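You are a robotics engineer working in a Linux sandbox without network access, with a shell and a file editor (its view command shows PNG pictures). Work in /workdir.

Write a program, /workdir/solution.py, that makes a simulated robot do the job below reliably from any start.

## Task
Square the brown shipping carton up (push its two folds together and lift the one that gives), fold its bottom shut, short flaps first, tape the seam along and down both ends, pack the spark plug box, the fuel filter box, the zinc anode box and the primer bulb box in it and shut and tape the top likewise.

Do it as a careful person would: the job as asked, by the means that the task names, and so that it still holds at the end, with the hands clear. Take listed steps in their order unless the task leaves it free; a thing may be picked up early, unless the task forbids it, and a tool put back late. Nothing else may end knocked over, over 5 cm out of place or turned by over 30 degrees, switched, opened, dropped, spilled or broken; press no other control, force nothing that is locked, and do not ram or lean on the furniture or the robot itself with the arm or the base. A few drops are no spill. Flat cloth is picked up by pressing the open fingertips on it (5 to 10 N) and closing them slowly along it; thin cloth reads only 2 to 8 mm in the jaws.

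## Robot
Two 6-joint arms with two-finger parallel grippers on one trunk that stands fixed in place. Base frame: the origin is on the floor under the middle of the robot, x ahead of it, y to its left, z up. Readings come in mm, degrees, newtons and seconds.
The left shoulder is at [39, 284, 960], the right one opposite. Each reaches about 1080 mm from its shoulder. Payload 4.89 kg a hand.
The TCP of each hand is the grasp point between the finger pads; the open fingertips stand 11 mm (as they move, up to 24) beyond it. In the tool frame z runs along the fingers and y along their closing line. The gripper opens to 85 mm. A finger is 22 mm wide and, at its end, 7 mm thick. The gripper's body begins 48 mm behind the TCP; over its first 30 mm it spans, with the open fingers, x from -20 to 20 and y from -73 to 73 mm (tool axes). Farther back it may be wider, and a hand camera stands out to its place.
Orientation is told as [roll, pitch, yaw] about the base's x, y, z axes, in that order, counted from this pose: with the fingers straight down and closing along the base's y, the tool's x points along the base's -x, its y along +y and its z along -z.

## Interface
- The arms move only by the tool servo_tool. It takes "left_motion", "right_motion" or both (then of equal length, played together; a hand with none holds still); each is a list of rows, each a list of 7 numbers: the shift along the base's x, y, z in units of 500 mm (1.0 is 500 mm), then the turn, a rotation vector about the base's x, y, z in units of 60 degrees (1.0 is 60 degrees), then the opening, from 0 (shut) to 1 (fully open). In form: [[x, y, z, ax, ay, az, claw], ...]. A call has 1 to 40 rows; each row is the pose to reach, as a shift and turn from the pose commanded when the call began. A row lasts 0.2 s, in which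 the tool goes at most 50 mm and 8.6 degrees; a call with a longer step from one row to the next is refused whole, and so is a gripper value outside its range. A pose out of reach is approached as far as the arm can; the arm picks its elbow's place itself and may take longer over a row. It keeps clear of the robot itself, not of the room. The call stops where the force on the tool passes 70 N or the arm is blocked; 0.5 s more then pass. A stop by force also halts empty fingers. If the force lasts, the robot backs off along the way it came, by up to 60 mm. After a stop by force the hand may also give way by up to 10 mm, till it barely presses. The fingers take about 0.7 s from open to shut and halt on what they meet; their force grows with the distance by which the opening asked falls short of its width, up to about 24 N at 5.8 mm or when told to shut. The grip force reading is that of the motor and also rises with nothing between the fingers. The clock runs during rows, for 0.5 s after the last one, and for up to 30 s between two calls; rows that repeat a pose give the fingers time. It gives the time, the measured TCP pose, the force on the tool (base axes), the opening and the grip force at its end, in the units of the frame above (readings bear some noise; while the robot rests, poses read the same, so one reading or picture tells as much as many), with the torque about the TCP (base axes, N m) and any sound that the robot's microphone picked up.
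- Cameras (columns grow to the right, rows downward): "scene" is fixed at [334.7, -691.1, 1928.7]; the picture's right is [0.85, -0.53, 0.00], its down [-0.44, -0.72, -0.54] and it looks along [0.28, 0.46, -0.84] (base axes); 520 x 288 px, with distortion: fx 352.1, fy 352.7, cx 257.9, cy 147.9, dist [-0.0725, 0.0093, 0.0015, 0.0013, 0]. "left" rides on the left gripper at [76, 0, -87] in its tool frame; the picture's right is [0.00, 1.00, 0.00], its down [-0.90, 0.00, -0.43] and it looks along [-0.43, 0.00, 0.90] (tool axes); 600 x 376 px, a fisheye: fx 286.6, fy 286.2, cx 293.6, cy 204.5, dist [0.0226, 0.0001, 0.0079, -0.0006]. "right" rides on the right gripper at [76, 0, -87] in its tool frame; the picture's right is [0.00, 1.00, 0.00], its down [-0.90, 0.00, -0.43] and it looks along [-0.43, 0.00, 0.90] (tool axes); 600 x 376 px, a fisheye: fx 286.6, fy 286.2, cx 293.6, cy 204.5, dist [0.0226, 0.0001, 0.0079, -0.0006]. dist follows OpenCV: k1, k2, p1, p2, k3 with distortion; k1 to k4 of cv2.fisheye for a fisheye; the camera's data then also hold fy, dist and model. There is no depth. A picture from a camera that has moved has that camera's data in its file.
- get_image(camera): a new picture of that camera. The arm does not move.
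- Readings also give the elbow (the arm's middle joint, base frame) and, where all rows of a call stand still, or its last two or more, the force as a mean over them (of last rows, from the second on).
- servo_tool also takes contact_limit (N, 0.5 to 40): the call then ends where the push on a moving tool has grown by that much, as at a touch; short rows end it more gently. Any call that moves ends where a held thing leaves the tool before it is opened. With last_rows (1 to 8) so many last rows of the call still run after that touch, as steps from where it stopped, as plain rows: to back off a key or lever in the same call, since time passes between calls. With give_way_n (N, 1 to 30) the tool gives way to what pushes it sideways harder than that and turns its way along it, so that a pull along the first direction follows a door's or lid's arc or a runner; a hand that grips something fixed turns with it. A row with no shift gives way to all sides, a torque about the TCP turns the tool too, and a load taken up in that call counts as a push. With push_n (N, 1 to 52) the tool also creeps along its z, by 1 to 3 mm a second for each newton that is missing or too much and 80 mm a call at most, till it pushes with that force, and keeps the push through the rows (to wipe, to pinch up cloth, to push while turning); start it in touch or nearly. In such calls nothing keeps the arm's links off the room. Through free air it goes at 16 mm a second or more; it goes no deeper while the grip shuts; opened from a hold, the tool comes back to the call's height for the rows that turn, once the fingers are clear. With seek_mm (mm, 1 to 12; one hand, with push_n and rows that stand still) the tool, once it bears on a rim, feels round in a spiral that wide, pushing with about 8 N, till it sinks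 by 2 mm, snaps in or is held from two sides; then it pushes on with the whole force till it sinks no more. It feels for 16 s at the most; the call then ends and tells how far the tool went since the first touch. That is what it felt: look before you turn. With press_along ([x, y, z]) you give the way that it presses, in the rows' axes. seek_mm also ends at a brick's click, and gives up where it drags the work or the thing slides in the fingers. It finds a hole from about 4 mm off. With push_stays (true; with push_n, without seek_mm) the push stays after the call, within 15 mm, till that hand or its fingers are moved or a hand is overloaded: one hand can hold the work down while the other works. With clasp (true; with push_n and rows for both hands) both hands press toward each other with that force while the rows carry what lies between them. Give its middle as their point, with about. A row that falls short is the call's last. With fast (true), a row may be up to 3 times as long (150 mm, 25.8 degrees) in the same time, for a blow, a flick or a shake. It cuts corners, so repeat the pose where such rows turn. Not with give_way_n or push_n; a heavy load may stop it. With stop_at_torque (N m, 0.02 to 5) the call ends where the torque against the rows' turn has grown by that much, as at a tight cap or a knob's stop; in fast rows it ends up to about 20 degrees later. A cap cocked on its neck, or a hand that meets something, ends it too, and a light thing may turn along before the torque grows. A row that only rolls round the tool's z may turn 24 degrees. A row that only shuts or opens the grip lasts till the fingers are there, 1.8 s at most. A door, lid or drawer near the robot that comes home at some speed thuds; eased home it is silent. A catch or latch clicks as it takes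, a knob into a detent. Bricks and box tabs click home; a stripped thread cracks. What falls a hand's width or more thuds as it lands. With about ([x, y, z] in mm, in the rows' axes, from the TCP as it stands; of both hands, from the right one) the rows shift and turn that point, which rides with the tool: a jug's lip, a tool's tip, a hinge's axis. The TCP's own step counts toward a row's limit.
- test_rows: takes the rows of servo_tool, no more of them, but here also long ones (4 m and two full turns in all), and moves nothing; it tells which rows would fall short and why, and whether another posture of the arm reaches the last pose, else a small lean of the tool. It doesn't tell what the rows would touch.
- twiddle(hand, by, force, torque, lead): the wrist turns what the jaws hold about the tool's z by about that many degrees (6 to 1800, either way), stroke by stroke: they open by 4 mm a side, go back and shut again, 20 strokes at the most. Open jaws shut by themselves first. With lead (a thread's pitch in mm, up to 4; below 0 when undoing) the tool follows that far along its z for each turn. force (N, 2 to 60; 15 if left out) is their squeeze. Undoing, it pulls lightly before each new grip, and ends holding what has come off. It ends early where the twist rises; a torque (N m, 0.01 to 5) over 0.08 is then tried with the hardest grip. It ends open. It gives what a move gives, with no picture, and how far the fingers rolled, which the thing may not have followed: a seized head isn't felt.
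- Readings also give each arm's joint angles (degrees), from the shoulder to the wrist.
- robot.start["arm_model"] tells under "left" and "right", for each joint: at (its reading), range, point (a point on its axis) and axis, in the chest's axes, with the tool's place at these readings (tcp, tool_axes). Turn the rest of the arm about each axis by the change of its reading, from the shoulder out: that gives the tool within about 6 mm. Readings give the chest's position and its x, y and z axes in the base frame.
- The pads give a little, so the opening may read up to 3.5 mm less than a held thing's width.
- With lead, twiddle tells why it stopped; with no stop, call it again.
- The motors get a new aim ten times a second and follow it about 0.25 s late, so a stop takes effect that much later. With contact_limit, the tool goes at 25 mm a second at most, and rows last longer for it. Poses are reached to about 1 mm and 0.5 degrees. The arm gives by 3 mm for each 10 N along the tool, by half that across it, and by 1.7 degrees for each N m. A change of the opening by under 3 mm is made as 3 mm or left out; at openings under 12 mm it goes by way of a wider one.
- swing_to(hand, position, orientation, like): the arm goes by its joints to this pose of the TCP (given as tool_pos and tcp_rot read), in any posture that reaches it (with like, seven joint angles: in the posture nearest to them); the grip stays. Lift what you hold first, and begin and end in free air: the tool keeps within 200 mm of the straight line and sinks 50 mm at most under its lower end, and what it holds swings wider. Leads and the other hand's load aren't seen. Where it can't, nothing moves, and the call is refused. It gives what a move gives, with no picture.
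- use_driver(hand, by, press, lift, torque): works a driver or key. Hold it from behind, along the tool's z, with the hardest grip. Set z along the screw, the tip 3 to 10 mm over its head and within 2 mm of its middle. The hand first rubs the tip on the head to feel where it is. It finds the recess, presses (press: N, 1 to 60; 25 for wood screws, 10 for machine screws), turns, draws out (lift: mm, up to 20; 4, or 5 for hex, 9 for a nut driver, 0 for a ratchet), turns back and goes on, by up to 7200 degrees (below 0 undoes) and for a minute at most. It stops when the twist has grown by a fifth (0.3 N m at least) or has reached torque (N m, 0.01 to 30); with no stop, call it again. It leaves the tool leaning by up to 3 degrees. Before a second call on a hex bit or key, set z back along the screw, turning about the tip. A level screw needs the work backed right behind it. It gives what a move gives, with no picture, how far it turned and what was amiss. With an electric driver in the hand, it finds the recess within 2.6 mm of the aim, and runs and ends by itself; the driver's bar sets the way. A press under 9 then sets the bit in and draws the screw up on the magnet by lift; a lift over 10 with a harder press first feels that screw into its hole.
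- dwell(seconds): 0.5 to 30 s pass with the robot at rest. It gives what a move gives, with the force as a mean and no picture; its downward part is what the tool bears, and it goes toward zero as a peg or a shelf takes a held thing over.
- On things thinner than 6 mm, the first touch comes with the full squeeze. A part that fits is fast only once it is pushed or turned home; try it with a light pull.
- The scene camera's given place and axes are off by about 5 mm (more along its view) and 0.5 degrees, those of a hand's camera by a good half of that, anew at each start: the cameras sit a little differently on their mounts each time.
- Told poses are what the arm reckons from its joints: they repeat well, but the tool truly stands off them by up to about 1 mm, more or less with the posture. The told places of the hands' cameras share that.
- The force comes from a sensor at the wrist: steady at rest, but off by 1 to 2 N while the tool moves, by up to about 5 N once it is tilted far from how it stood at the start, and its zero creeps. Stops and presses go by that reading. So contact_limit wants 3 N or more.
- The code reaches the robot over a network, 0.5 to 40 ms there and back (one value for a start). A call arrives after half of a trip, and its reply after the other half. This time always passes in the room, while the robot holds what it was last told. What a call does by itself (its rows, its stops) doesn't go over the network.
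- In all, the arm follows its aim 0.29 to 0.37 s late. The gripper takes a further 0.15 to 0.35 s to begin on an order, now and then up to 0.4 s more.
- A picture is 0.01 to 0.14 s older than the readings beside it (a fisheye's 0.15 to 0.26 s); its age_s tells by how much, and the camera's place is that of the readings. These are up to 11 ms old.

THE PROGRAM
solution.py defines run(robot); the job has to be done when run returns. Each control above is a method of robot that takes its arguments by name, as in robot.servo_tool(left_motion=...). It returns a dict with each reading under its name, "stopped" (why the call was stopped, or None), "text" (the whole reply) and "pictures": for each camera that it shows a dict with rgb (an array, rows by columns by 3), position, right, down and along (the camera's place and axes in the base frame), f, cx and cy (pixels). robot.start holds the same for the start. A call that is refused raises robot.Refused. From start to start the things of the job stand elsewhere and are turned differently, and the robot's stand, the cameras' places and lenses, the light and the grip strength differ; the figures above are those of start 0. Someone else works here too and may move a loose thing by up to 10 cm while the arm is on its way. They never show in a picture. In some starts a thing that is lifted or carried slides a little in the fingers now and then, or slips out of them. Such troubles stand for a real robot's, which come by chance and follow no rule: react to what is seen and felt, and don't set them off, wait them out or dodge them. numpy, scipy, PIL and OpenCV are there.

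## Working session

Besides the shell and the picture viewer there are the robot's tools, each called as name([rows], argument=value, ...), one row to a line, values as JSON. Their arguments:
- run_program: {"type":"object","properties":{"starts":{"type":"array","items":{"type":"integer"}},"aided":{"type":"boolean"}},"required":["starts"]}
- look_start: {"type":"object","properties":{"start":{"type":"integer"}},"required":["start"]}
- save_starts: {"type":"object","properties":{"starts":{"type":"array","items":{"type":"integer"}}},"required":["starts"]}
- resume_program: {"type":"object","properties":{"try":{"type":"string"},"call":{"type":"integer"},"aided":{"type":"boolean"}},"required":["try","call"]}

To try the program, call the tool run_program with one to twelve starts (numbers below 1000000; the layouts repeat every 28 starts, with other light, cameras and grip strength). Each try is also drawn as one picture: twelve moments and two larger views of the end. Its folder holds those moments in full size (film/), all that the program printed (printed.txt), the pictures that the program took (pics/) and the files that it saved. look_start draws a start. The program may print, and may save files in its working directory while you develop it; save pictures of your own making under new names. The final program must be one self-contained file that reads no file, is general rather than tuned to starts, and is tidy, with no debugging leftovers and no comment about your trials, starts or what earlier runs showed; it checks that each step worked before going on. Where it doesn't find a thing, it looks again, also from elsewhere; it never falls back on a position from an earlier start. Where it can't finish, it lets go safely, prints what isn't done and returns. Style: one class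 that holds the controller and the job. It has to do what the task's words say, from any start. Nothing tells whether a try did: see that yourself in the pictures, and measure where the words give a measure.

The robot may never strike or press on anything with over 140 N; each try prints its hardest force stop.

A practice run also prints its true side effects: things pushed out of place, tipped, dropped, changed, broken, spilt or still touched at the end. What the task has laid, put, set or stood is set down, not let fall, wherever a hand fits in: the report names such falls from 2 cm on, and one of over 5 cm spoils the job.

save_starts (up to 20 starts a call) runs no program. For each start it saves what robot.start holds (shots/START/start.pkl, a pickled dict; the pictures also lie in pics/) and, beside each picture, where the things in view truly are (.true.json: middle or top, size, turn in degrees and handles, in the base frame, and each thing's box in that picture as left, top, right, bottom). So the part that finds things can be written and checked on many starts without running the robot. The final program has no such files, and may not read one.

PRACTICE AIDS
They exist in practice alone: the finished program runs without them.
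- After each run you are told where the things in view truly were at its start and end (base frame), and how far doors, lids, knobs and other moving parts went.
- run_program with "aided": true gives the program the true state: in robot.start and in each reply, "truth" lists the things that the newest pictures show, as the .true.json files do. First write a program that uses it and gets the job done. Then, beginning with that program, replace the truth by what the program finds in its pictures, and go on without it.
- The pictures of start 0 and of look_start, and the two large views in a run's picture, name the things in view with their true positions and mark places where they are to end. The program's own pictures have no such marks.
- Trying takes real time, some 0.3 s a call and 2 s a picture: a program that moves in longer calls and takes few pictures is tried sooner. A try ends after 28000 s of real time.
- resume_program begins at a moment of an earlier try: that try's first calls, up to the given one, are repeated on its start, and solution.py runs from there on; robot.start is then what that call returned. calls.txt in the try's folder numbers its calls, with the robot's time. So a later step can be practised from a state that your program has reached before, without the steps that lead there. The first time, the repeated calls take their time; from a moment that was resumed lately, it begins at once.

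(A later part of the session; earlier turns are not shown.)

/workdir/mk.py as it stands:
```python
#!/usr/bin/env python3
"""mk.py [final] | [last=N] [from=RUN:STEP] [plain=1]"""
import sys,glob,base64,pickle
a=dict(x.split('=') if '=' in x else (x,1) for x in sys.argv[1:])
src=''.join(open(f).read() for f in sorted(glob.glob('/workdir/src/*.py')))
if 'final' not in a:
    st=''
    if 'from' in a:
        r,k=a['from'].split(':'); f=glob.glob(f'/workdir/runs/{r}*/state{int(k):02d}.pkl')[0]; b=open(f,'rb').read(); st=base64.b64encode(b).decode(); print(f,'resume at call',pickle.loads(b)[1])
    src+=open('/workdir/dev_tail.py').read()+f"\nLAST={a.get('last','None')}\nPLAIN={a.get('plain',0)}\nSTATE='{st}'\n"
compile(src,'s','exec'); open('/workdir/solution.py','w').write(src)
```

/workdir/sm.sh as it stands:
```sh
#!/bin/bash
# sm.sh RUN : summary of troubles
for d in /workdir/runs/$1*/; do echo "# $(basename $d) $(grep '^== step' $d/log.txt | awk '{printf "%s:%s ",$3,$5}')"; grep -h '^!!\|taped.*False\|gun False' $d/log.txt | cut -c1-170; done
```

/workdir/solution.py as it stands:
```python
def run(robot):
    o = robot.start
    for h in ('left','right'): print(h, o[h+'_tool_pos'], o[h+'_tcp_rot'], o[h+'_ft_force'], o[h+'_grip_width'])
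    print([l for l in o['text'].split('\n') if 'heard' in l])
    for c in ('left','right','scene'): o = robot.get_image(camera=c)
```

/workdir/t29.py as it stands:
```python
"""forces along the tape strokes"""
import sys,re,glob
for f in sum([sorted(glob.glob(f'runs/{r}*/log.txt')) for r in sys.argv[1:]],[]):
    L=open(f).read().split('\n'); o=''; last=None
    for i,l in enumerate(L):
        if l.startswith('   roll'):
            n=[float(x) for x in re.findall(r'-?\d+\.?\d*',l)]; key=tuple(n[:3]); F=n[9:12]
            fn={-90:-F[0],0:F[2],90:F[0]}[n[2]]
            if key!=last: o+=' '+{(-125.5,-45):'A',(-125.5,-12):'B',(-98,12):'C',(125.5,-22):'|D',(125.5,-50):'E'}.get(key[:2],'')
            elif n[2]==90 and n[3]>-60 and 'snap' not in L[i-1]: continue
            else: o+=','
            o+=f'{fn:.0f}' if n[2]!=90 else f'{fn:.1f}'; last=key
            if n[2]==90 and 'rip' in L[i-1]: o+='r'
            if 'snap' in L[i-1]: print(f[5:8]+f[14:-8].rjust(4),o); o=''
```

```bash
cd /workdir && sed -n 381,720p src/d_job.py; cat src/e_run.py
```

```text
    def fold_shut(self):
        """Folds the short flaps, then the long ones, and leaves the left hand holding both.
        Flaps that were folded before have stayed half shut and only need pressing down."""
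        self.locate_carton()
        if self.has_shifted((self.spots[ASKEW], turn(UP, ASKEW))):
            self.carry(ASKEW, self.shape)
        self.travel(right=self.right_fingers(-82.5, 0, 110))
        free = self.force("right")
        if self.shape in FOLDED:
            self.bent = 0
            self.fold_short_flaps()
        else:
            self.travel(left=self.left_fingers(160, 0, 110))
        if self.bent < 90:
            self.fold_far_flap()
        else:
            self.move(right=[shifted(self.on_far_flap(20), 65 * UP),
                             *[self.on_far_flap(a) for a in range(20, 66, 5)]], rest=2)
        if np.linalg.norm(self.force("right") - free) < 2.5:
            raise RuntimeError("the far flap is not under the fingers")
        self.bent = 90
        self.move(right=[self.on_far_flap(a) for a in range(70, 91, 5)], rest=1)
        self.press(17, {"right": free})
        self.move(left=[self.left_fingers(160, 0, 80, opening=0.58),
                        shifted(self.on_near_flap(-10), 85 * self.carton[1][:, 0])])
        free = self.force("left")
        self.move(left=[self.on_near_flap(a) for a in range(-10, 86, 5)])
        self.move(left=self.left_fingers(60, 2, 5, opening=0.58), step=3, rest=1)
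        self.move(right=self.right_fingers(-20, -38, 40))
        self.press(13, {"left": free})
        self.move(right=self.viewpoint(*self.carton[0][:2] + (-170, -100)), rest=1)
        seen = self.find_carton(self.look("right"))
        if seen is None or self.has_shifted(seen):
            raise RuntimeError("the carton hasn't stayed where it was folded")
        self.carton = seen

    def has_shifted(self, place):
        return (np.linalg.norm((self.carton[0] - place[0])[:2]) > 20
                or angle_between(self.carton[1], place[1]) > 6)

    # The tape gun

    @staticmethod
    def gun_grasp(place, opening, spot=GUN_GRIP, lean=45, side=1):
        """A pose at the handle. At the usual spot and lean, the palm keeps the gun from tipping."""
        ahead = level(heading(place[1][:, 0]))
        return (at_height(place[0] + place[1] @ spot, TABLE + GUN_HEIGHT),
                tool(leaning(-ahead, lean), side * ahead), opening)

    def gun_aloft(self, azimuth):
        """A pose low over the free part of the table, where the gun can be swung round."""
        return vec(min(self.edge + 230, 900), -520, 950), tool(-UP, level(max(azimuth, 0))), 0

    def take_handle(self, pose, width=HANDLE_SIZE[1]):
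        if self.move(right=pose, limit=6):
            raise RuntimeError("the fingers don't get beside the gun's handle")
        self.grip("right", 0)
        if abs(self.width("right") - width) > 4:
            raise RuntimeError("the gun's handle is not between the fingers")

    def takeable(self, place):
        """The gun's place; where the wrist can't roll that far, the place into which the
        closing fingers will turn it."""
        excess = wrap(self.wrist_roll("right", self.gun_grasp(place, 0)) - 168)
        swivel = turn(UP, excess if 0 < excess < 24 else 0)
        return outside(place, (GUN_GRIP - swivel @ GUN_GRIP, swivel))

    def pick_gun(self):
        """Takes the gun after a close look, and swings it round toward the carton."""
        for _ in range(4):
            over = shifted(self.gun_grasp(self.takeable(self.gun), 0.6), 130 * UP)
            if self.missed("right", over) < 15:
                break
            self.travel(right=over)
            self.gun = (self.find_gun(self.look("right"))
                        or self.search("right", "tape gun", self.find_gun, self.gun[0]))
        self.gun = self.takeable(self.gun)
        pose = self.gun_grasp(self.gun, 0.6)
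        self.move(right=shifted(pose, 50 * UP))
        self.take_handle(pose)
        self.held["right"], self.gun_home = within(pose, self.gun), self.gun
        self.nudge("right", 50 * UP, step=15)
        self.move(right=self.gun_aloft(heading(self.gun[1][:, 0])))
        self.move(right=self.gun_aloft(ASKEW + 100))

    def check_gun(self):
        """Follows how the gun has turned between the pads, if the left camera sees its roller."""
        view, pose = self.look("left"), self.pose("right")
        held_at = outside(outside(pose, self.held["right"]), (GUN_GRIP, np.eye(3)))
        held_at, found = align(view, roller_model(view), held_at, 25, free=(4,))
        if found > 0.5:
            self.held["right"] = within(pose, outside(held_at, (-GUN_GRIP, np.eye(3))))
        return found > 0.5

    def put_gun_back(self):
        roller = outside(outside(self.aim["right"], self.held["right"]), (ROLLER, np.eye(3)))[0]
        aloft = self.gun_aloft(ASKEW + 100)
        self.move(right=[shifted(self.aim["right"], UP * max(950 - roller[2], 0)),
                         self.raised("right", aloft, 1090), aloft])
        self.move(right=self.gun_aloft(heading(self.gun[1][:, 0])))
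        self.move(right=shifted(self.holding("right", self.gun), 55 * UP), step=30)
        self.set_down("right", 75, 0.6)
        self.nudge("right", 130 * UP)
        self.gun_home = None

    def slide_gun(self, goal, width):
        """Takes the gun by its handle, which is that wide as it lies, and slides it to a place."""
        def strain(poses):
            return max(self.out_of_reach("right", shifted(pose, 70 * UP))
                       + max(abs(self.wrist_roll("right", pose)) - 160, 0) for pose in poses)

        places = [between(self.gun, goal, share) for share in np.linspace(0, 1, 19)]
        way = min(([self.gun_grasp(place, 0, HANDLE, side * lean, side) for place in places]
                   for lean in (0, 30) for side in (-1, 1)), key=strain)
        opened = (*way[0][:2], 0.75)
        self.travel(right=self.raised("right", opened, TABLE + 100))
        self.take_handle(opened, width)
        self.move(right=way, step=15)
        self.grip("right", 0.75)
        self.nudge("right", 70 * UP)

    def roll_gun_over(self):
        """Lifts the end of the handle until the gun, pivoting between the pads, is in line with
        the hand, and rolls it over on its head."""
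        def at_end(opening, lean, side, lift=0):
            pose = self.gun_grasp(self.gun, opening, HANDLE - (50, 0, 0), lean, side)
            return shifted(pose, lift * UP)

        self.travel(right=at_end(0.75, 40, 1, 70))
        self.take_handle(at_end(0.75, 40, 1))
        self.move(right=[at_end(0, 65, 1, 118), at_end(0, 65, -1, 118), at_end(0, 40, -1, 10)],
                  step=12)
        self.grip("right", 0.75)
        self.nudge("right", 70 * UP)

    def tip_gun(self):
        """Leans a gun that stands on its edge toward its plate, until it sinks onto it."""
        point, axes, _ = pose = self.gun_grasp(self.gun, 0.75, HANDLE, 0, -1)
        self.travel(right=shifted(pose, 70 * UP))
        self.take_handle(pose, HANDLE_SIZE[2])
        foot = at_height(point - 22 * self.gun[1][:, 2], TABLE)
        self.move(right=[(foot + lean @ (point - foot), lean @ axes, 0)
                         for lean in turn(axes[:, 0], np.arange(5, 56, 5))])
        self.grip("right", 0.75)
        self.nudge("right", -70 * self.aim["right"][1][:, 2])

    def recover_gun(self):
        """Brings a gun that has slipped out of the hand back to its place, however it lies."""
        for _ in range(10):
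            for _ in range(2):
                self.gun = self.search("right", "tape gun",
                                       lambda view: self.find_gun(view, GUN_RESTS), self.gun[0])
            middle, axes = self.gun
            on_plate, on_edge = axes[2, 2] > 0.5, abs(axes[2, 2]) < 0.5
            goal = self.gun_home if on_plate else (
                vec(self.edge + 200, -540, middle[2]),
                turn(UP, (-10 if on_edge else -30) - heading(axes[:, 0])) @ axes)
            there = np.linalg.norm(middle - goal[0]) < 20 and angle_between(axes, goal[1]) < 6
            if there and on_plate:
                self.gun_home = None
                return
            if there and on_edge:
                self.tip_gun()
            elif there:
                self.roll_gun_over()
            elif self.distance("right", middle + axes @ HANDLE) > REACH + 10:
                top = ROLL * (1, 1, 0) + axes[2] * (0, 52, ROLL[2])
                self.drag(self.gun, (middle - (120, 0, 0), axes), {"right": top}, 20)
            else:
                self.slide_gun(goal, axes[2] ** 2 @ (0, HANDLE_SIZE[2], HANDLE_SIZE[1]))
        raise RuntimeError("the tape gun doesn't get back to its place")

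    # Taping

    def gun_at(self, u, z, slant):
        """The pose with the gun's roller over the seam, z above the lid, the gun slanting back."""
        along = vec(1, 0, 0)
        axes = tool(vec(0, 1, 0), leaning(-along, slant))
        middle = vec(u, 0, z + LID) - axes @ ROLLER
        return self.holding("right", outside(self.carton, (middle, axes)))

    def hold_aside(self):
        """Moves the left hand off the seam and holds the carton down beside it."""
        pose = self.at_carton(tool(leaning(level(-42), 40), vec(0, -1, 0)), 0, 35, -58, 15)
        lifted = shifted(self.aim["left"], 25 * UP)
        self.move(left=[lifted, shifted(lifted, self.carton[1] @ (30, -50, 30)),
                        shifted(pose, 40 * UP), pose], rest=1)
        free = self.force("left")
        self.nudge("left", -9 * UP, step=4, rest=1)
        self.press(14, {"left": free})

    def roll(self, *spots):
        """Runs the roller through spots (u, z, facing, slant), where facing is the angle of the
        card's normal from upright. The hand aims as far into the card as it will give."""
        poses = []
        for u, z, facing, slant in spots:
            normal = vec(sin(facing), cos(facing))
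            lever = (turn(UP, slant) @ (196, 32, 0))[:2]
            give = (0.3 * np.eye(2) + 4.7e-5 * np.outer(lever, lever)) @ normal
            poses.append(self.gun_at(*vec(u, z) + self.path_error - ROLLING_FORCE * give, slant))
        self.move(right=poses, rest=2)
        return normal, give @ normal

    def roll_on(self, *spots):
        """Rolls, and then corrects the path until the roller bears on the card as it should.
        A force against its way means that it has caught on an edge."""
        for _ in range(14):
            normal, give = self.roll(*spots)
            zero = [np.interp(spots[-1][3], SLANTS, part) for part in np.transpose(self.unloaded)]
            force = ((self.force("right") - zero) @ self.carton[1])[::2]
            excess, caught = force @ normal - ROLLING_FORCE, force @ (-normal[1], normal[0]) > 5
            self.path_error += normal * (6 if caught else 0.8 * give * np.clip(excess, -4, 8))
            if -1 < excess < 2 and not caught:
                return
            spots = spots[-1:]
        raise RuntimeError("the roller doesn't bear on the carton")

    def round_corner(self, side, facings, slant, beyond):
        """Goes round a corner and on to a spot beyond it with some room, so that the roller
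        can't catch on the edge."""
        self.path_error += 10 * vec(sin(facings[-1]), cos(facings[-1]))
        spots = [(side * 108.5 + 17 * sin(a), 17 * cos(a) - 5, a, slant) for a in facings]
        self.roll_on(*spots, (*beyond, facings[-1], slant))

    def tape(self):
        """Rolls the tape up the right end, along the seam and down the left end, and cuts it.
        The roller stays on the upper half of the walls, off the tape of the other seam."""
        last, first = SLANTS[0], SLANTS[-1]
        aloft = self.aim["right"][0] + 50 * UP
        self.unloaded, self.path_error = [], np.zeros(2)
        for slant in SLANTS:
            self.move(right=(aloft, *self.gun_at(0, 0, slant)[1:]), rest=3)
            self.unloaded.append(self.force("right"))
        self.move(right=[shifted(self.gun_at(-160, 0, first), self.carton[1] @ (0, 100, 0)),
                         self.gun_at(-145, 15, first)], rest=2)
        if not self.check_gun():
            raise RuntimeError("the gun is not as it should be in the hand")
        self.move(right=self.gun_at(-145, -45, first))
        self.roll_on(*[(u, -45, -90, first) for u in (-145, -140, -135, -130, -125.5)])
        self.roll_on(*[(-125.5, z, -90, first) for z in range(-40, -11, 4)])
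        self.round_corner(-1, range(-90, 1, 15), first, (-98, 12))
        self.heard = []
        for spots in (range(-95, -64, 5), range(-60, -29, 5), range(-25, 11, 5)):
            self.check_gun()
            self.roll_on(*[(u, 12, 0, first * (10 - u) / 105) for u in spots])
        if "rip" not in self.heard:
            raise RuntimeError("no tape comes off the roll")
        self.hold_aside()
        for spots in (range(15, 41, 5), range(45, 71, 5), range(75, 101, 5)):
            self.roll_on(*[(u, 12, 0, last * (u - 10) / 90) for u in spots])
        self.round_corner(1, range(0, 91, 15), last, (125.5, -22))
        self.roll_on(*[(125.5, z, 90, last) for z in range(-26, -51, -4)])
        self.heard = []
        for slant in range(-55, -29, 5):
            self.roll((125.5, -50, 90, slant))
            if "snap" in self.heard:
                break
        self.move(right=self.gun_at(145, -52, slant), step=5)
        self.move(right=[self.gun_at(150, 40, -40), self.gun_at(0, 80, 0)], step=20)

    def is_sealed(self):
        """Looks at the tape from both ends of the carton."""
        poses = {}
        for hand, side in HANDS.items():
            outward = side * self.carton[1][:, 0]
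            axes = tool(leaning(level(180), 10), outward)
            poses[hand] = self.carton[0] + 220 * outward + 260 * UP - axes @ CAMERA, axes, 1
        self.travel(**poses)
        return all(self.is_taped(self.look(hand), side) for hand, side in HANDS.items())

    def seal(self):
        if self.gun_home:
            self.recover_gun()
        if self.shape not in FOLDED and self.is_sealed():
            return
        self.fold_shut()
        self.pick_gun()
        self.tape()
        self.put_gun_back()
        if not self.is_sealed():
            raise RuntimeError("the tape doesn't run all the way")

    # The job

    def let_go(self, hand):
        """Sets down what the hand holds, and takes it out of the way."""
        if hand not in self.held:
            self.grip(hand, max(self.aim[hand][2], 0.2))
        self.nudge(hand, -25 * self.aim[hand][1][:, 2], step=10, rest=3)
        if self.width(hand) < 10:
            self.held.pop(hand, None)
        if hand in self.held and hand == "right":
            self.put_gun_back()
        elif hand in self.held:
            place = self.free_spot(self.lifted)
            self.travel(left=shifted(self.holding(hand, place), 140 * UP))
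            self.put_box(self.lifted, place)
        self.travel(**{hand: self.parked(hand)})

    def steps(self):
        return [("find the things", self.survey),
                ("make room for the carton", self.clear_table),
                ("square the carton up", self.square_up),
                ("stand the carton bottom up", lambda: self.carry(SQUARE, STANDING)),
                ("turn the carton for taping", lambda: self.carry(ASKEW, STANDING)),
                ("shut and tape the bottom", self.seal),
                ("turn the carton back", lambda: self.carry(SQUARE, BOTTOM_UP)),
                ("lay the carton on its side", lambda: self.carry(SQUARE, ON_ITS_SIDE)),
                ("stand the carton upright", lambda: self.carry(SQUARE, UPRIGHT)),
                *[(f"pack the {name}", lambda name=name: self.pack(name)) for name in BOXES],
                ("turn the packed carton", lambda: self.carry(ASKEW, UPRIGHT)),
                ("shut and tape the top", self.seal),
                ("clear the hands", lambda: self.travel(**{h: self.parked(h) for h in HANDS}))]

    @staticmethod
    def attempt(name, step):
        try:
            step()
        except Exception as trouble:
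            print(f"Trouble while trying to {name}: {trouble}")
            return False
        return True

    def work(self):
        """Takes the steps in order. After trouble it frees the hands and begins the step anew."""
        steps = self.steps()
        for done, (name, step) in enumerate(steps):
            for _ in range(4):
                if self.attempt(name, step):
                    break
                for hand in ("right", "left"):
                    self.attempt(f"free the {hand} hand", lambda h=hand: self.let_go(h))
            else:
                print("Not done:", ", ".join(name for name, _ in steps[done:]))
                return
        print("The carton is packed and taped.")


def run(robot):
    Packer(robot).work()
```

```bash
cd /workdir && ./mk.py && awk 'length>100' src/*.py | wc -l
```

```text
0
```

run_program(starts=[302,26,27,297,22,4], aided=true)

```text
start 302: the program ran to its end; ended at 844 s after 352 calls; force stops 0; side effects: none; picture: runs/058_start302/film.png
truly, at the start (base frame, mm): spark plug box middle [801.0, 309.0, 754.0], turned 88.0 degrees; brown shipping carton inside top [761.0, -90.0, 818.0], turned -95.0 degrees; fuel filter box middle [708.0, 362.0, 760.0], turned -26.0 degrees; zinc anode box middle [765.0, 120.0, 755.0], turned -111.0 degrees; primer bulb box middle [974.0, 269.0, 761.0], turned -61.0 degrees; brown shipping carton back bottom flap middle [705.0, -236.0, 751.0], turned to 0.0 degrees (shut 90.0, open 0.0); brown shipping carton front bottom flap middle [717.0, -87.0, 742.0], turned to 0.0 degrees (shut 90.0, open 0.0); brown shipping carton left bottom flap middle [724.0, -52.0, 748.0], turned to 0.0 degrees (shut 90.0, open 0.0); brown shipping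 carton back wall middle [793.0, -243.0, 751.0], turned to 178.0 degrees (shut 90.0, open 0.0); brown shipping carton left wall middle [808.0, -59.0, 748.0], turned to 2.0 degrees (shut 90.0, open 0.0)
truly, at the end (base frame, mm): brown shipping carton middle [779.0, -60.0, 792.0], turned -45.0 degrees; brown shipping carton back top flap middle [698.0, -142.0, 843.0], turned to 90.0 degrees (shut 90.0, open 0.0); brown shipping carton right top flap middle [776.0, -167.0, 839.0], turned to 89.8 degrees (shut 90.0, open 0.0)
truly, parts that move: brown shipping carton back bottom flap turns from 90 (shut) to 0 (open) degrees: 0 at the start, -0.4 to 90.3 on the way, 90 at the end; brown shipping carton front bottom flap turns from 90 (shut) to 0 (open) degrees: 0 at the start, 0 to 90.1 on the way, 90 at the end; brown shipping carton left bottom flap turns from 90 (shut) to 0 (open) degrees: 0 at the start, 0 to 93.1 on the way, 89.7 at the end; brown shipping carton back wall turns from 90 (shut) to 0 (open) degrees: 178 at the start, 45 to 178 on the way, 90.7 at the end; brown shipping carton left wall turns from 90 (shut) to 0 (open) degrees: 2 at the start, 2 to 135 on the way, 89.3 at the end; brown shipping carton left top flap turns from 90 (shut) to 0 (open) degrees: 0 at the start, 0 to 90 on the way, 89.8 at the end; brown shipping carton front top flap turns from 90 (shut) to 0 (open) degrees: 0 at the start, -0.1 to 90.3 on the way, 90.1 at the end; brown shipping carton back top flap turns from 90 (shut) to 0 (open) degrees: 0 at the start, -0.9 to 90.3 on the way, 90 at the end
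The carton is packed and taped.
calls 352 t 844.2 779,-60,792 -45.0 90 W89 B90,90,90,90 T90,90,90,90

start 26: the program ran to its end; ended at 885 s after 388 calls; force stops 0; side effects: none; picture: runs/058_start26/film.png
truly, at the start (base frame, mm): brown shipping carton middle [692.0, -170.0, 742.0], turned -91.0 degrees; spark plug box middle [671.0, 159.0, 754.0], turned -105.0 degrees; brown shipping carton inside top [648.0, -169.0, 818.0], turned -91.0 degrees; fuel filter box middle [839.0, 160.0, 760.0], turned -105.0 degrees; zinc anode box middle [722.0, 6.0, 755.0], turned 132.0 degrees; primer bulb box middle [963.0, 30.0, 761.0], turned 67.0 degrees; brown shipping carton back bottom flap middle [601.0, -318.0, 751.0], turned to 0.0 degrees (shut 90.0, open 0.0); brown shipping carton back wall middle [690.0, -320.0, 751.0], turned to 178.0 degrees (shut 90.0, open 0.0); brown shipping carton back top flap middle [778.0, -322.0, 751.0], turned to 0.0 degrees (shut 90.0, open 0.0); brown shipping carton front bottom flap middle [603.0, -169.0, 742.0], turned to 0.0 degrees (shut 90.0, open 0.0); brown shipping carton left bottom flap middle [608.0, -134.0, 748.0], turned to 0.0 degrees (shut 90.0, open 0.0); brown shipping carton left wall middle [693.0, -135.0, 748.0], turned to 2.0 degrees (shut 90.0, open 0.0); brown shipping carton front top flap middle [781.0, -172.0, 742.0], turned to 0.0 degrees (shut 90.0, open 0.0); brown shipping carton left top flap middle [778.0, -137.0, 748.0], turned to 0.0 degrees (shut 90.0, open 0.0)
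truly, at the end (base frame, mm): brown shipping carton middle [781.0, -59.0, 792.0], turned -46.0 degrees; brown shipping carton back top flap middle [699.0, -141.0, 843.0], turned to 89.8 degrees (shut 90.0, open 0.0); brown shipping carton right top flap middle [778.0, -166.0, 839.0], turned to 89.7 degrees (shut 90.0, open 0.0)
truly, parts that move: brown shipping carton back bottom flap turns from 90 (shut) to 0 (open) degrees: 0 at the start, -0.1 to 90.3 on the way, 90 at the end; brown shipping carton back wall turns from 90 (shut) to 0 (open) degrees: 178 at the start, 45 to 178 on the way, 90.5 at the end; brown shipping carton back top flap turns from 90 (shut) to 0 (open) degrees: 0 at the start, -2.3 to 90.1 on the way, 89.8 at the end; brown shipping carton front bottom flap turns from 90 (shut) to 0 (open) degrees: 0 at the start, 0 to 90.1 on the way, 90 at the end; brown shipping carton left bottom flap turns from 90 (shut) to 0 (open) degrees: 0 at the start, 0 to 93.7 on the way, 89.7 at the end; brown shipping carton left wall turns from 90 (shut) to 0 (open) degrees: 2 at the start, 2 to 135 on the way, 89.5 at the end; brown shipping carton front top flap turns from 90 (shut) to 0 (open) degrees: 0 at the start, -0.2 to 90.3 on the way, 90 at the end; brown shipping carton left top flap turns from 90 (shut) to 0 (open) degrees: 0 at the start, 0 to 92.1 on the way, 89.7 at the end
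Trouble while trying to make room for the carton: stopped in row 1 (left hand): the held thing left the tool; the commanded pose is now the measured one
The carton is packed and taped.
calls 388 t 885.3 781,-59,792 -46.0 90 W90 B90,90,90,90 T90,90,90,90

start 27: the program ran to its end; ended at 861 s after 368 calls; force stops 0; side effects: none; picture: runs/058_start27/film.png
truly, at the start (base frame, mm): brown shipping carton middle [769.0, -63.0, 742.0], turned -73.0 degrees; spark plug box middle [697.0, 230.0, 754.0], turned -149.0 degrees; brown shipping carton inside top [726.0, -76.0, 818.0], turned -73.0 degrees; fuel filter box middle [719.0, 121.0, 760.0], turned 162.0 degrees; zinc anode box middle [997.0, 259.0, 755.0], turned 134.0 degrees; primer bulb box middle [841.0, 196.0, 761.0], turned 23.0 degrees; brown shipping carton back bottom flap middle [727.0, -232.0, 751.0], turned to 0.0 degrees (shut 90.0, open 0.0); brown shipping carton back wall middle [812.0, -206.0, 751.0], turned to 178.0 degrees (shut 90.0, open 0.0); brown shipping carton front bottom flap middle [684.0, -89.0, 742.0], turned to 0.0 degrees (shut 90.0, open 0.0); brown shipping carton left bottom flap middle [677.0, -54.0, 748.0], turned to 0.0 degrees (shut 90.0, open 0.0); brown shipping carton back top flap middle [897.0, -181.0, 751.0], turned to 0.0 degrees (shut 90.0, open 0.0); brown shipping carton left wall middle [759.0, -29.0, 748.0], turned to 2.0 degrees (shut 90.0, open 0.0); red tape gun middle [922.0, -457.0, 769.0], turned 5.0 degrees; brown shipping carton front top flap middle [854.0, -37.0, 742.0], turned to 0.0 degrees (shut 90.0, open 0.0)
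truly, at the end (base frame, mm): brown shipping carton middle [778.0, -60.0, 792.0], turned -45.0 degrees; brown shipping carton back top flap middle [698.0, -143.0, 843.0], turned to 90.0 degrees (shut 90.0, open 0.0); brown shipping carton right top flap middle [776.0, -168.0, 839.0], turned to 89.8 degrees (shut 90.0, open 0.0)
truly, parts that move: brown shipping carton back bottom flap turns from 90 (shut) to 0 (open) degrees: 0 at the start, -0.4 to 90.3 on the way, 90 at the end; brown shipping carton back wall turns from 90 (shut) to 0 (open) degrees: 178 at the start, 45 to 178 on the way, 91 at the end; brown shipping carton front bottom flap turns from 90 (shut) to 0 (open) degrees: 0 at the start, 0 to 90.3 on the way, 90 at the end; brown shipping carton left bottom flap turns from 90 (shut) to 0 (open) degrees: 0 at the start, 0 to 93.1 on the way, 89.7 at the end; brown shipping carton back top flap turns from 90 (shut) to 0 (open) degrees: 0 at the start, -1.5 to 90.3 on the way, 90 at the end; brown shipping carton left wall turns from 90 (shut) to 0 (open) degrees: 2 at the start, 2 to 135 on the way, 89 at the end; brown shipping carton front top flap turns from 90 (shut) to 0 (open) degrees: 0 at the start, 0 to 90.3 on the way, 90.1 at the end; brown shipping carton left top flap turns from 90 (shut) to 0 (open) degrees: 0 at the start, 0 to 90 on the way, 89.8 at the end
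The carton is packed and taped.
calls 368 t 861.4 778,-60,792 -45.0 90 W89 B90,90,90,90 T90,90,90,90

start 297: the program ran to its end; ended at 862 s after 370 calls; force stops 0; side effects: none; picture: runs/058_start297/film.png
truly, at the start (base frame, mm): brown shipping carton middle [762.0, -69.0, 742.0], turned -84.0 degrees; spark plug box middle [705.0, 222.0, 754.0], turned 43.0 degrees; brown shipping carton inside top [718.0, -73.0, 818.0], turned -84.0 degrees; fuel filter box middle [877.0, 264.0, 760.0], turned 112.0 degrees; zinc anode box middle [843.0, 94.0, 755.0], turned 9.0 degrees; primer bulb box middle [976.0, 29.0, 761.0], turned -114.0 degrees; brown shipping carton back bottom flap middle [689.0, -227.0, 751.0], turned to 0.0 degrees (shut 90.0, open 0.0); brown shipping carton back wall middle [777.0, -218.0, 751.0], turned to 178.0 degrees (shut 90.0, open 0.0); brown shipping carton front bottom flap middle [674.0, -77.0, 742.0], turned to 0.0 degrees (shut 90.0, open 0.0); brown shipping carton left bottom flap middle [674.0, -42.0, 748.0], turned to 0.0 degrees (shut 90.0, open 0.0); brown shipping carton left wall middle [759.0, -34.0, 748.0], turned to 2.0 degrees (shut 90.0, open 0.0); brown shipping carton back top flap middle [866.0, -209.0, 751.0], turned to 0.0 degrees (shut 90.0, open 0.0); brown shipping carton left top flap middle [843.0, -25.0, 748.0], turned to 0.0 degrees (shut 90.0, open 0.0); brown shipping carton front top flap middle [851.0, -60.0, 742.0], turned to 0.0 degrees (shut 90.0, open 0.0)
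truly, at the end (base frame, mm): brown shipping carton middle [778.0, -59.0, 792.0], turned -45.0 degrees; brown shipping carton back top flap middle [697.0, -142.0, 843.0], turned to 89.7 degrees (shut 90.0, open 0.0); brown shipping carton right top flap middle [776.0, -166.0, 839.0], turned to 89.7 degrees (shut 90.0, open 0.0)
truly, parts that move: brown shipping carton back bottom flap turns from 90 (shut) to 0 (open) degrees: 0 at the start, -0.5 to 90.3 on the way, 90 at the end; brown shipping carton back wall turns from 90 (shut) to 0 (open) degrees: 178 at the start, 45 to 178 on the way, 90.6 at the end; brown shipping carton front bottom flap turns from 90 (shut) to 0 (open) degrees: 0 at the start, 0 to 90.1 on the way, 90 at the end; brown shipping carton left bottom flap turns from 90 (shut) to 0 (open) degrees: 0 at the start, 0 to 93.3 on the way, 89.7 at the end; brown shipping carton left wall turns from 90 (shut) to 0 (open) degrees: 2 at the start, 2 to 135 on the way, 89.4 at the end; brown shipping carton back top flap turns from 90 (shut) to 0 (open) degrees: 0 at the start, -1.5 to 90 on the way, 89.7 at the end; brown shipping carton left top flap turns from 90 (shut) to 0 (open) degrees: 0 at the start, 0 to 92.2 on the way, 89.7 at the end; brown shipping carton front top flap turns from 90 (shut) to 0 (open) degrees: 0 at the start, 0 to 90.3 on the way, 90 at the end
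The carton is packed and taped.
calls 370 t 861.8 778,-59,792 -45.0 90 W89 B90,90,90,90 T90,90,90,90

start 22: the program ran to its end; ended at 821 s after 346 calls; force stops 0; side effects: none; picture: runs/058_start22/film.png
truly, at the start (base frame, mm): spark plug box middle [802.0, 308.0, 754.0], turned 88.0 degrees; brown shipping carton inside top [761.0, -91.0, 818.0], turned -95.0 degrees; fuel filter box middle [708.0, 361.0, 760.0], turned -26.0 degrees; zinc anode box middle [765.0, 120.0, 755.0], turned -111.0 degrees; primer bulb box middle [974.0, 269.0, 761.0], turned -61.0 degrees; brown shipping carton back bottom flap middle [705.0, -236.0, 751.0], turned to 0.0 degrees (shut 90.0, open 0.0); brown shipping carton right bottom flap middle [706.0, -272.0, 744.0], turned to -0.0 degrees (shut 90.0, open 0.0); brown shipping carton back wall middle [793.0, -244.0, 751.0], turned to 178.0 degrees (shut 90.0, open 0.0); brown shipping carton front bottom flap middle [717.0, -87.0, 742.0], turned to 0.0 degrees (shut 90.0, open 0.0); brown shipping carton left bottom flap middle [724.0, -52.0, 748.0], turned to 0.0 degrees (shut 90.0, open 0.0); brown shipping carton back top flap middle [882.0, -251.0, 751.0], turned to 0.0 degrees (shut 90.0, open 0.0); brown shipping carton left wall middle [808.0, -59.0, 748.0], turned to 2.0 degrees (shut 90.0, open 0.0); brown shipping carton front top flap middle [894.0, -101.0, 742.0], turned to 0.0 degrees (shut 90.0, open 0.0); brown shipping carton left top flap middle [893.0, -66.0, 748.0], turned to 0.0 degrees (shut 90.0, open 0.0); red tape gun middle [839.0, -502.0, 769.0], turned -11.0 degrees
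truly, at the end (base frame, mm): brown shipping carton middle [776.0, -58.0, 792.0], turned -46.0 degrees; brown shipping carton back top flap middle [696.0, -141.0, 843.0], turned to 89.7 degrees (shut 90.0, open 0.0); brown shipping carton right top flap middle [773.0, -166.0, 839.0], turned to 89.7 degrees (shut 90.0, open 0.0)
truly, parts that move: brown shipping carton back bottom flap turns from 90 (shut) to 0 (open) degrees: 0 at the start, -0.3 to 90.3 on the way, 90 at the end; brown shipping carton right bottom flap turns from 90 (shut) to 0 (open) degrees: -0 at the start, -0.1 to 93.9 on the way, 89.7 at the end; brown shipping carton back wall turns from 90 (shut) to 0 (open) degrees: 178 at the start, 45 to 178 on the way, 91.5 at the end; brown shipping carton front bottom flap turns from 90 (shut) to 0 (open) degrees: 0 at the start, 0 to 90.3 on the way, 90 at the end; brown shipping carton left bottom flap turns from 90 (shut) to 0 (open) degrees: 0 at the start, 0 to 90 on the way, 89.7 at the end; brown shipping carton back top flap turns from 90 (shut) to 0 (open) degrees: 0 at the start, -1.5 to 90.1 on the way, 89.7 at the end; brown shipping carton left wall turns from 90 (shut) to 0 (open) degrees: 2 at the start, 2 to 135 on the way, 88.5 at the end; brown shipping carton front top flap turns from 90 (shut) to 0 (open) degrees: 0 at the start, 0 to 90.3 on the way, 89.9 at the end
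The carton is packed and taped.
calls 346 t 821.2 776,-58,792 -46.0 90 W88 B90,90,90,90 T90,90,90,90

start 4: the program ran to its end; ended at 909 s after 389 calls; force stops 0; side effects: none; picture: runs/058_start4/film.png
truly, at the start (base frame, mm): spark plug box middle [681.0, 80.0, 754.0], turned -11.0 degrees; brown shipping carton inside top [856.0, -269.0, 818.0], turned -129.0 degrees; fuel filter box middle [839.0, 106.0, 760.0], turned -75.0 degrees; zinc anode box middle [753.0, -25.0, 755.0], turned 159.0 degrees; primer bulb box middle [925.0, -24.0, 761.0], turned 5.0 degrees; brown shipping carton right bottom flap middle [708.0, -387.0, 744.0], turned to -0.0 degrees (shut 90.0, open 0.0); brown shipping carton back bottom flap middle [727.0, -358.0, 751.0], turned to 0.0 degrees (shut 90.0, open 0.0); brown shipping carton back wall middle [796.0, -413.0, 751.0], turned to 178.0 degrees (shut 90.0, open 0.0)
truly, at the end (base frame, mm): brown shipping carton middle [779.0, -59.0, 792.0], turned -46.0 degrees; brown shipping carton back top flap middle [697.0, -141.0, 843.0], turned to 89.9 degrees (shut 90.0, open 0.0); brown shipping carton right top flap middle [776.0, -166.0, 839.0], turned to 89.7 degrees (shut 90.0, open 0.0)
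truly, parts that move: brown shipping carton right bottom flap turns from 90 (shut) to 0 (open) degrees: -0 at the start, -0 to 93.7 on the way, 89.7 at the end; brown shipping carton back bottom flap turns from 90 (shut) to 0 (open) degrees: 0 at the start, -0.1 to 90.3 on the way, 90 at the end; brown shipping carton back wall turns from 90 (shut) to 0 (open) degrees: 178 at the start, 45 to 178 on the way, 90.7 at the end; brown shipping carton left bottom flap turns from 90 (shut) to 0 (open) degrees: 0 at the start, 0 to 93.9 on the way, 89.7 at the end; brown shipping carton front bottom flap turns from 90 (shut) to 0 (open) degrees: 0 at the start, -0.1 to 90.1 on the way, 90 at the end; brown shipping carton left wall turns from 90 (shut) to 0 (open) degrees: 2 at the start, 2 to 135 on the way, 89.3 at the end; brown shipping carton left top flap turns from 90 (shut) to 0 (open) degrees: 0 at the start, 0 to 90.5 on the way, 89.7 at the end; brown shipping carton front top flap turns from 90 (shut) to 0 (open) degrees: 0 at the start, 0 to 90.3 on the way, 90 at the end
The carton is packed and taped.
calls 389 t 908.6 779,-59,792 -46.0 90 W89 B90,90,90,90 T90,90,90,90
```

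```bash
cd /workdir && ./sm.sh 058; python3 t29.py 058 2>&1 | tail -40; python3 t27.py 058 2>&1 | tail -40
```

```text
# 058_start22 0:0 1:3 2:25 3:56 4:64 5:72 6:165 7:175 8:183 9:191 10:204 11:219 12:234 13:249 14:259 15:345 99:346 
# 058_start26 0:0 1:3 2:59 3:91 4:99 5:107 6:195 7:205 8:213 9:221 10:242 11:257 12:272 13:287 14:297 15:387 99:388 
!! call 10 make room for the carton RuntimeError('stopped in row 1 (left hand): the held thing left the tool; the commanded pose is now the measured one')
# 058_start27 0:0 1:3 2:49 3:79 4:87 5:95 6:183 7:193 8:201 9:209 10:222 11:237 12:252 13:267 14:277 15:367 99:368 
# 058_start297 0:0 1:3 2:55 3:85 4:93 5:101 6:187 7:197 8:205 9:213 10:226 11:241 12:256 13:271 14:281 15:369 99:370 
# 058_start302 0:0 1:3 2:33 3:65 4:73 5:81 6:168 7:178 8:186 9:194 10:207 11:222 12:237 13:252 14:262 15:351 99:352 
# 058_start4 0:0 1:3 2:67 3:98 4:106 5:114 6:203 7:213 8:221 9:229 10:242 11:257 12:272 13:287 14:297 15:388 99:389 
058  22  A10,7 B8 C-0,0,3,6,7 6 8 4,7 6 10,8 9,7 |D-0.6,3.6r,5.7,6.6 E5.7r,5.7,6.4,9.7
058  22  A9 B7 C-1,-1,1,6 6 6,7 7 7 8 9 |D-1.6,1.8,5.8r,6.7 E5.7r,7.1,10.8
058  26  A10,7 B7 C0,1,6,7 6,7 5,7 7 7 8 9 |D0.1,3.9,5.2r,5.4,6.4 E6.9r,9.1
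058  26  A12,7 B7 C1,0,0,6,6,8 6,6 6 6,6,7 8 9 10,6 |D-0.1,3.8,6.2r E6.9r,9.2
058  27  A9,7 B7 C0,1,3,7 7 6,6,7 8 7 7 8 |D0.1,3.5,4.5r,5.7,6.6 E6.4r,7.9
058  27  A9 B7 C0,-0,3,5,7 6,6,8 7 8 5,6,6 8 10,7 |D0.6,3.4,6.5r E7.0r,9.4
058 297  A7 B6 C0,2,7 5,8 6 6 6 8 8 |D-0.4,0.6,3.3,5.4r,5.9,6.4 E6.7r,6.1
058 297  A8 B6,8 C1,1,3,6 4,8 7 4,6 7 8 9 |D-0.3,-0.0,0.6,3.8r,5.5,6.5 E6.5r,6.5
058 302  A10,7 B7 C0,1,3,6 8 5,6 6,6 8 9 8 |D0.1,2.9,5.6r,6.4 E6.1r,7.7
058 302  A9,6 B7 C-0,-0,0,3,7 7 5,7 7 7 8 10,6 |D0.4,2.3,4.7r,6.0 E7.5r,9.4
058   4  A9,7 B7 C0,2,6,7 6 4,6 7 6,6 9 8 |D-0.1,3.2,4.0r,6.5 E6.6r,8.5
058   4  A9,7 B6 C0,2,5,6,6,7 7 4,6,6 7 8 9 9 |D-0.4,2.1,5.3r,6.6 E6.3r,8.6
058_start22 66(-1,-1,-1) 66(0,2,1) 10(-0,-0,0) 10(-1,-0,-1)
058_start26 67(-0,-0,-0) 69(-0,0,-0) 10(-0,-0,0) 10(-1,0,-1)
058_start27 66(-0,-0,-0) 67(0,1,-0) 10(-0,0,1) 10(-0,0,-0)
058_start297 66(-0,-0,-0) 66(-0,0,0) 10(-0,-0,0) 10(-0,-0,-1)
058_start302 66(-0,-0,-0) 66(-0,1,1) 10(-0,-0,-0) 10(-0,0,-0)
058_start4 65(-0,-0,-0) 65(-0,0,-0) 10(-0,-0,0) 10(-1,-0,-0)
```

```bash
cd /workdir && cat t27.py; python3 t27.py 051 | tail; python3 t27.py 058 >/dev/null; sed -n 1,30p runs/058_start26/log.txt | cut -c1-220
```

```text
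"""tape measures of all is_sealed pictures of a batch; montage in o.png"""
from off import *
import sys,re,os
rows=[]
for d in sorted(glob.glob(f'runs/{sys.argv[1]}*/')):
    run=os.path.basename(d[:-1]); L=open(d+'log.txt').read().split('\n'); ns=[]
    for l in L:
        if ' PIC ' in l: n=int(l.split()[0])
        if l.startswith('   taped'): ns.append(n)
    out=[];ims=[]
    for n in ns:
        s,v,T=view(run,n); c=s.carton
        p,f=align(v,cuboid(tint(v,'brown'),*s.shape),c,20)
        side=np.sign((v['position']-c[0])@c[1][:,0])
        t=np.arange(-120,105,1.); vv=np.arange(-75,76,1.)
        pts=np.stack(np.broadcast_arrays(side*(112+np.minimum(t,0))[:,None],vv[None],(LID-np.maximum(t,0))[:,None]),-1)
        W=p[0]+pts@p[1].T
        im=np.dstack([np.nan_to_num(sample(v,v['rgb'][...,k].astype(float),W)) for k in (2,1,0)]).astype(np.uint8)
        for z in range(0,105,10): cv2.line(im,(0,120+z),(8 if z%50 else 20,120+z),(0,255,0))
        ims.append(im)
        ch=np.nan_to_num(sample(v,v['chroma'],W)); base=np.median(ch[:,np.r_[15:35,115:135]],1); ex=ch-base[:,None]
        mid=np.median(ex[:,65:86],1); ref=np.median(mid[135:155]); down=np.argmax(mid[130:]<ref/2)+10
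        cen=lambda i: (lambda w:(w@vv)/w.sum())((ex[i:i+10].mean(0)>0.5*np.median(mid[i:i+10]))*(abs(vv)<50)+1e-9)
        out.append(f'{down}({cen(10):.0f},{cen(95):.0f},{cen(145):.0f})')
    print(run,*out); rows.append(np.hstack((ims+[ims[0]*0]*4)[:4]))
rows+=[rows[0]*0]*(len(rows)%2)
cv2.imwrite('o.png',np.vstack([np.hstack(rows[i:i+2]) for i in range(0,len(rows),2)]))
051_start0 66(-0,-0,-0) 67(-1,1,-0) 10(-0,-0,0) 10(-1,1,-0)
051_start1 67(-0,-0,-0) 64(0,1,-0) 10(-0,-0,-0) 10(-0,3,-0)
051_start21 66(-0,-0,-1) 65(1,-0,-0) 10(0,0,0) 10(-0,-0,-0)
051_start3 66(-0,-0,-0) 66(-0,1,-0) 10(-0,-0,0) 10(-1,-0,-0)
051_start5 65(-0,-0,-0) 67(-0,1,1) 10(-0,0,-0) 10(-1,0,-1)
051_start6 65(-0,-1,-1) 65(1,1,1) 10(0,0,1) 10(-1,-0,-1)
051_start7 66(-0,-0,-0) 65(0,1,1) 10(-0,1,1) 10(-1,1,-0)
051_start8 66(-0,-0,-0) 66(-0,1,1) 10(-0,-0,-0) 10(-0,1,-0)
== step 0 call 0 t 0.0
-- find the things
1 t2 survey:641>travel:446 L 697,131,1184 F -0.9,0.1,-0.1 g85 R 697,-419,1184 F -0.1,0.6,0.2 g85 | 692,-170,742 -91.0 0 W2 B0,-,0,0 T0,-,0,0  
2 PIC ['left'] go:1424>survey:642
3 PIC ['right'] survey:643>search:633
   flat (array([ 689.5, -252.3,  745. ]), np.float64(89.1)) 692,-170,742 -91.0 0 W2 B0,-,0,0 T0,-,0,0
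== step 1 call 3 t 2.3
-- make room for the carton
    spark plug box (array([669.8, 157.6, 754. ]), np.float64(75.2), (92.0, 50.0, 28.0)) [671.0, 159.0, 754.0] -105.0
    fuel filter box (array([837.5, 158.2, 760. ]), np.float64(74.2), (80.0, 42.0, 40.0)) [839.0, 160.0, 760.0] -105.0
    zinc anode box (array([722.4,   4. , 755. ]), np.float64(132.4), (75.0, 48.0, 30.0)) [722.0, 6.0, 755.0] 132.0
    primer bulb box (array([961. ,  28.1, 761. ]), np.float64(66.7), (90.0, 45.0, 42.0)) [963.0, 30.0, 761.0] 67.0
4 t8 pick_box:751>travel:446 L 672,169,880 F 0.2,0.0,0.1 g66 R 697,-419,1184 F -0.3,0.0,0.6 g85 | 692,-170,742 -91.0 0 W2 B0,-,0,0 T0,-,0,0  
5 PIC ['left'] clear_table:702>pick_box:752
    spark plug box (array([670.7, 159.2, 754. ]), np.float64(74.6), (92.0, 50.0, 28.0)) [671.0, 159.0, 754.0] -105.0
6 t9 clear_table:702>pick_box:758 L 674,171,813 F 0.5,-0.2,0.0 g66 R 697,-419,1184 F -0.5,0.2,0.2 g85 | 692,-170,742 -91.0 0 W2 B0,-,0,0 T0,-,0,0  
7 t12 clear_table:702>pick_box:759 L 674,171,767 F 0.4,-0.6,0.2 g66 R 697,-419,1184 F -0.5,0.1,0.4 g85 | 692,-170,742 -91.0 0 W2 B0,-,0,0 T0,-,0,0  
8 t14 pick_box:764>grip:422 L 674,171,767 F 0.5,-0.6,0.2 g50 R 697,-419,1184 F -0.5,0.1,0.2 g85 | 692,-170,742 -91.0 0 W2 B0,-,0,0 T0,-,0,0  
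9 t15 clear_table:702>pick_box:771 L 674,171,829 F 0.1,-0.5,-0.1 g50 R 697,-419,1184 F -0.3,0.5,0.5 g85 | 692,-170,742 -91.0 0 W2 B0,-,0,0 T0,-,0,0  
10 t16 clear_table:703>put_box:777 L 674,171,829 F 0.1,-0.2,-0.1 g12 R 697,-419,1184 F -0.3,0.4,0.4 g85 | 692,-170,742 -91.0 0 W2 B0,-,0,0 T0,-,0,0  STOP stopped in row 1 (left hand): the held thing left the tool; the co
!! call 10 make room for the carton RuntimeError('stopped in row 1 (left hand): the held thing left the tool; the commanded pose is now the measured one')
11 t17 let_go:1305>grip:422 L 674,171,829 F -0.1,0.0,-0.3 g0 R 697,-419,1184 F -0.4,0.6,0.5 g85 | 692,-170,742 -91.0 0 W2 B0,-,0,0 T0,-,0,0  
12 t19 logged:1406>let_go:1306 L 674,171,829 F 0.1,0.0,-0.3 g0 R 694,-419,1209 F 0.5,0.6,-0.5 g85 | 692,-170,742 -91.0 0 W2 B0,-,0,0 T0,-,0,0  
13 t21 let_go:1315>travel:446 L 674,171,829 F 0.3,0.3,0.0 g0 R 627,-400,1184 F 0.1,-0.2,0.3 g85 | 692,-170,742 -91.0 0 W2 B0,-,0,0 T0,-,0,0  
14 t23 logged:1406>let_go:1306 L 674,171,854 F 0.1,-0.6,-0.5 g0 R 627,-400,1184 F 0.3,-0.1,0.2 g85 | 692,-170,742 -91.0 0 W2 B0,-,0,0 T0,-,0,0  
15 t27 let_go:1315>travel:446 L 627,400,1184 F -0.2,-0.1,0.2 g85 R 627,-400,1184 F -0.5,0.6,0.3 g85 | 692,-170,742 -91.0 0 W2 B0,-,0,0 T0,-,0,0  
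-- make room for the carton
16 t30 search:632>travel:446 L 697,130,1184 F 0.2,0.1,0.0 g85 R 627,-400,1184 F -0.1,0.4,-0.1 g85 | 692,-170,742 -91.0 0 W2 B0,-,0,0 T0,-,0,0  
17 PIC ['left'] find_boxes:689>search:633
    spark plug box (array([678.9, 172.2, 754. ]), np.float64(81.4), (92.0, 50.0, 28.0)) [680.0, 175.0, 754.0] -98.0
```

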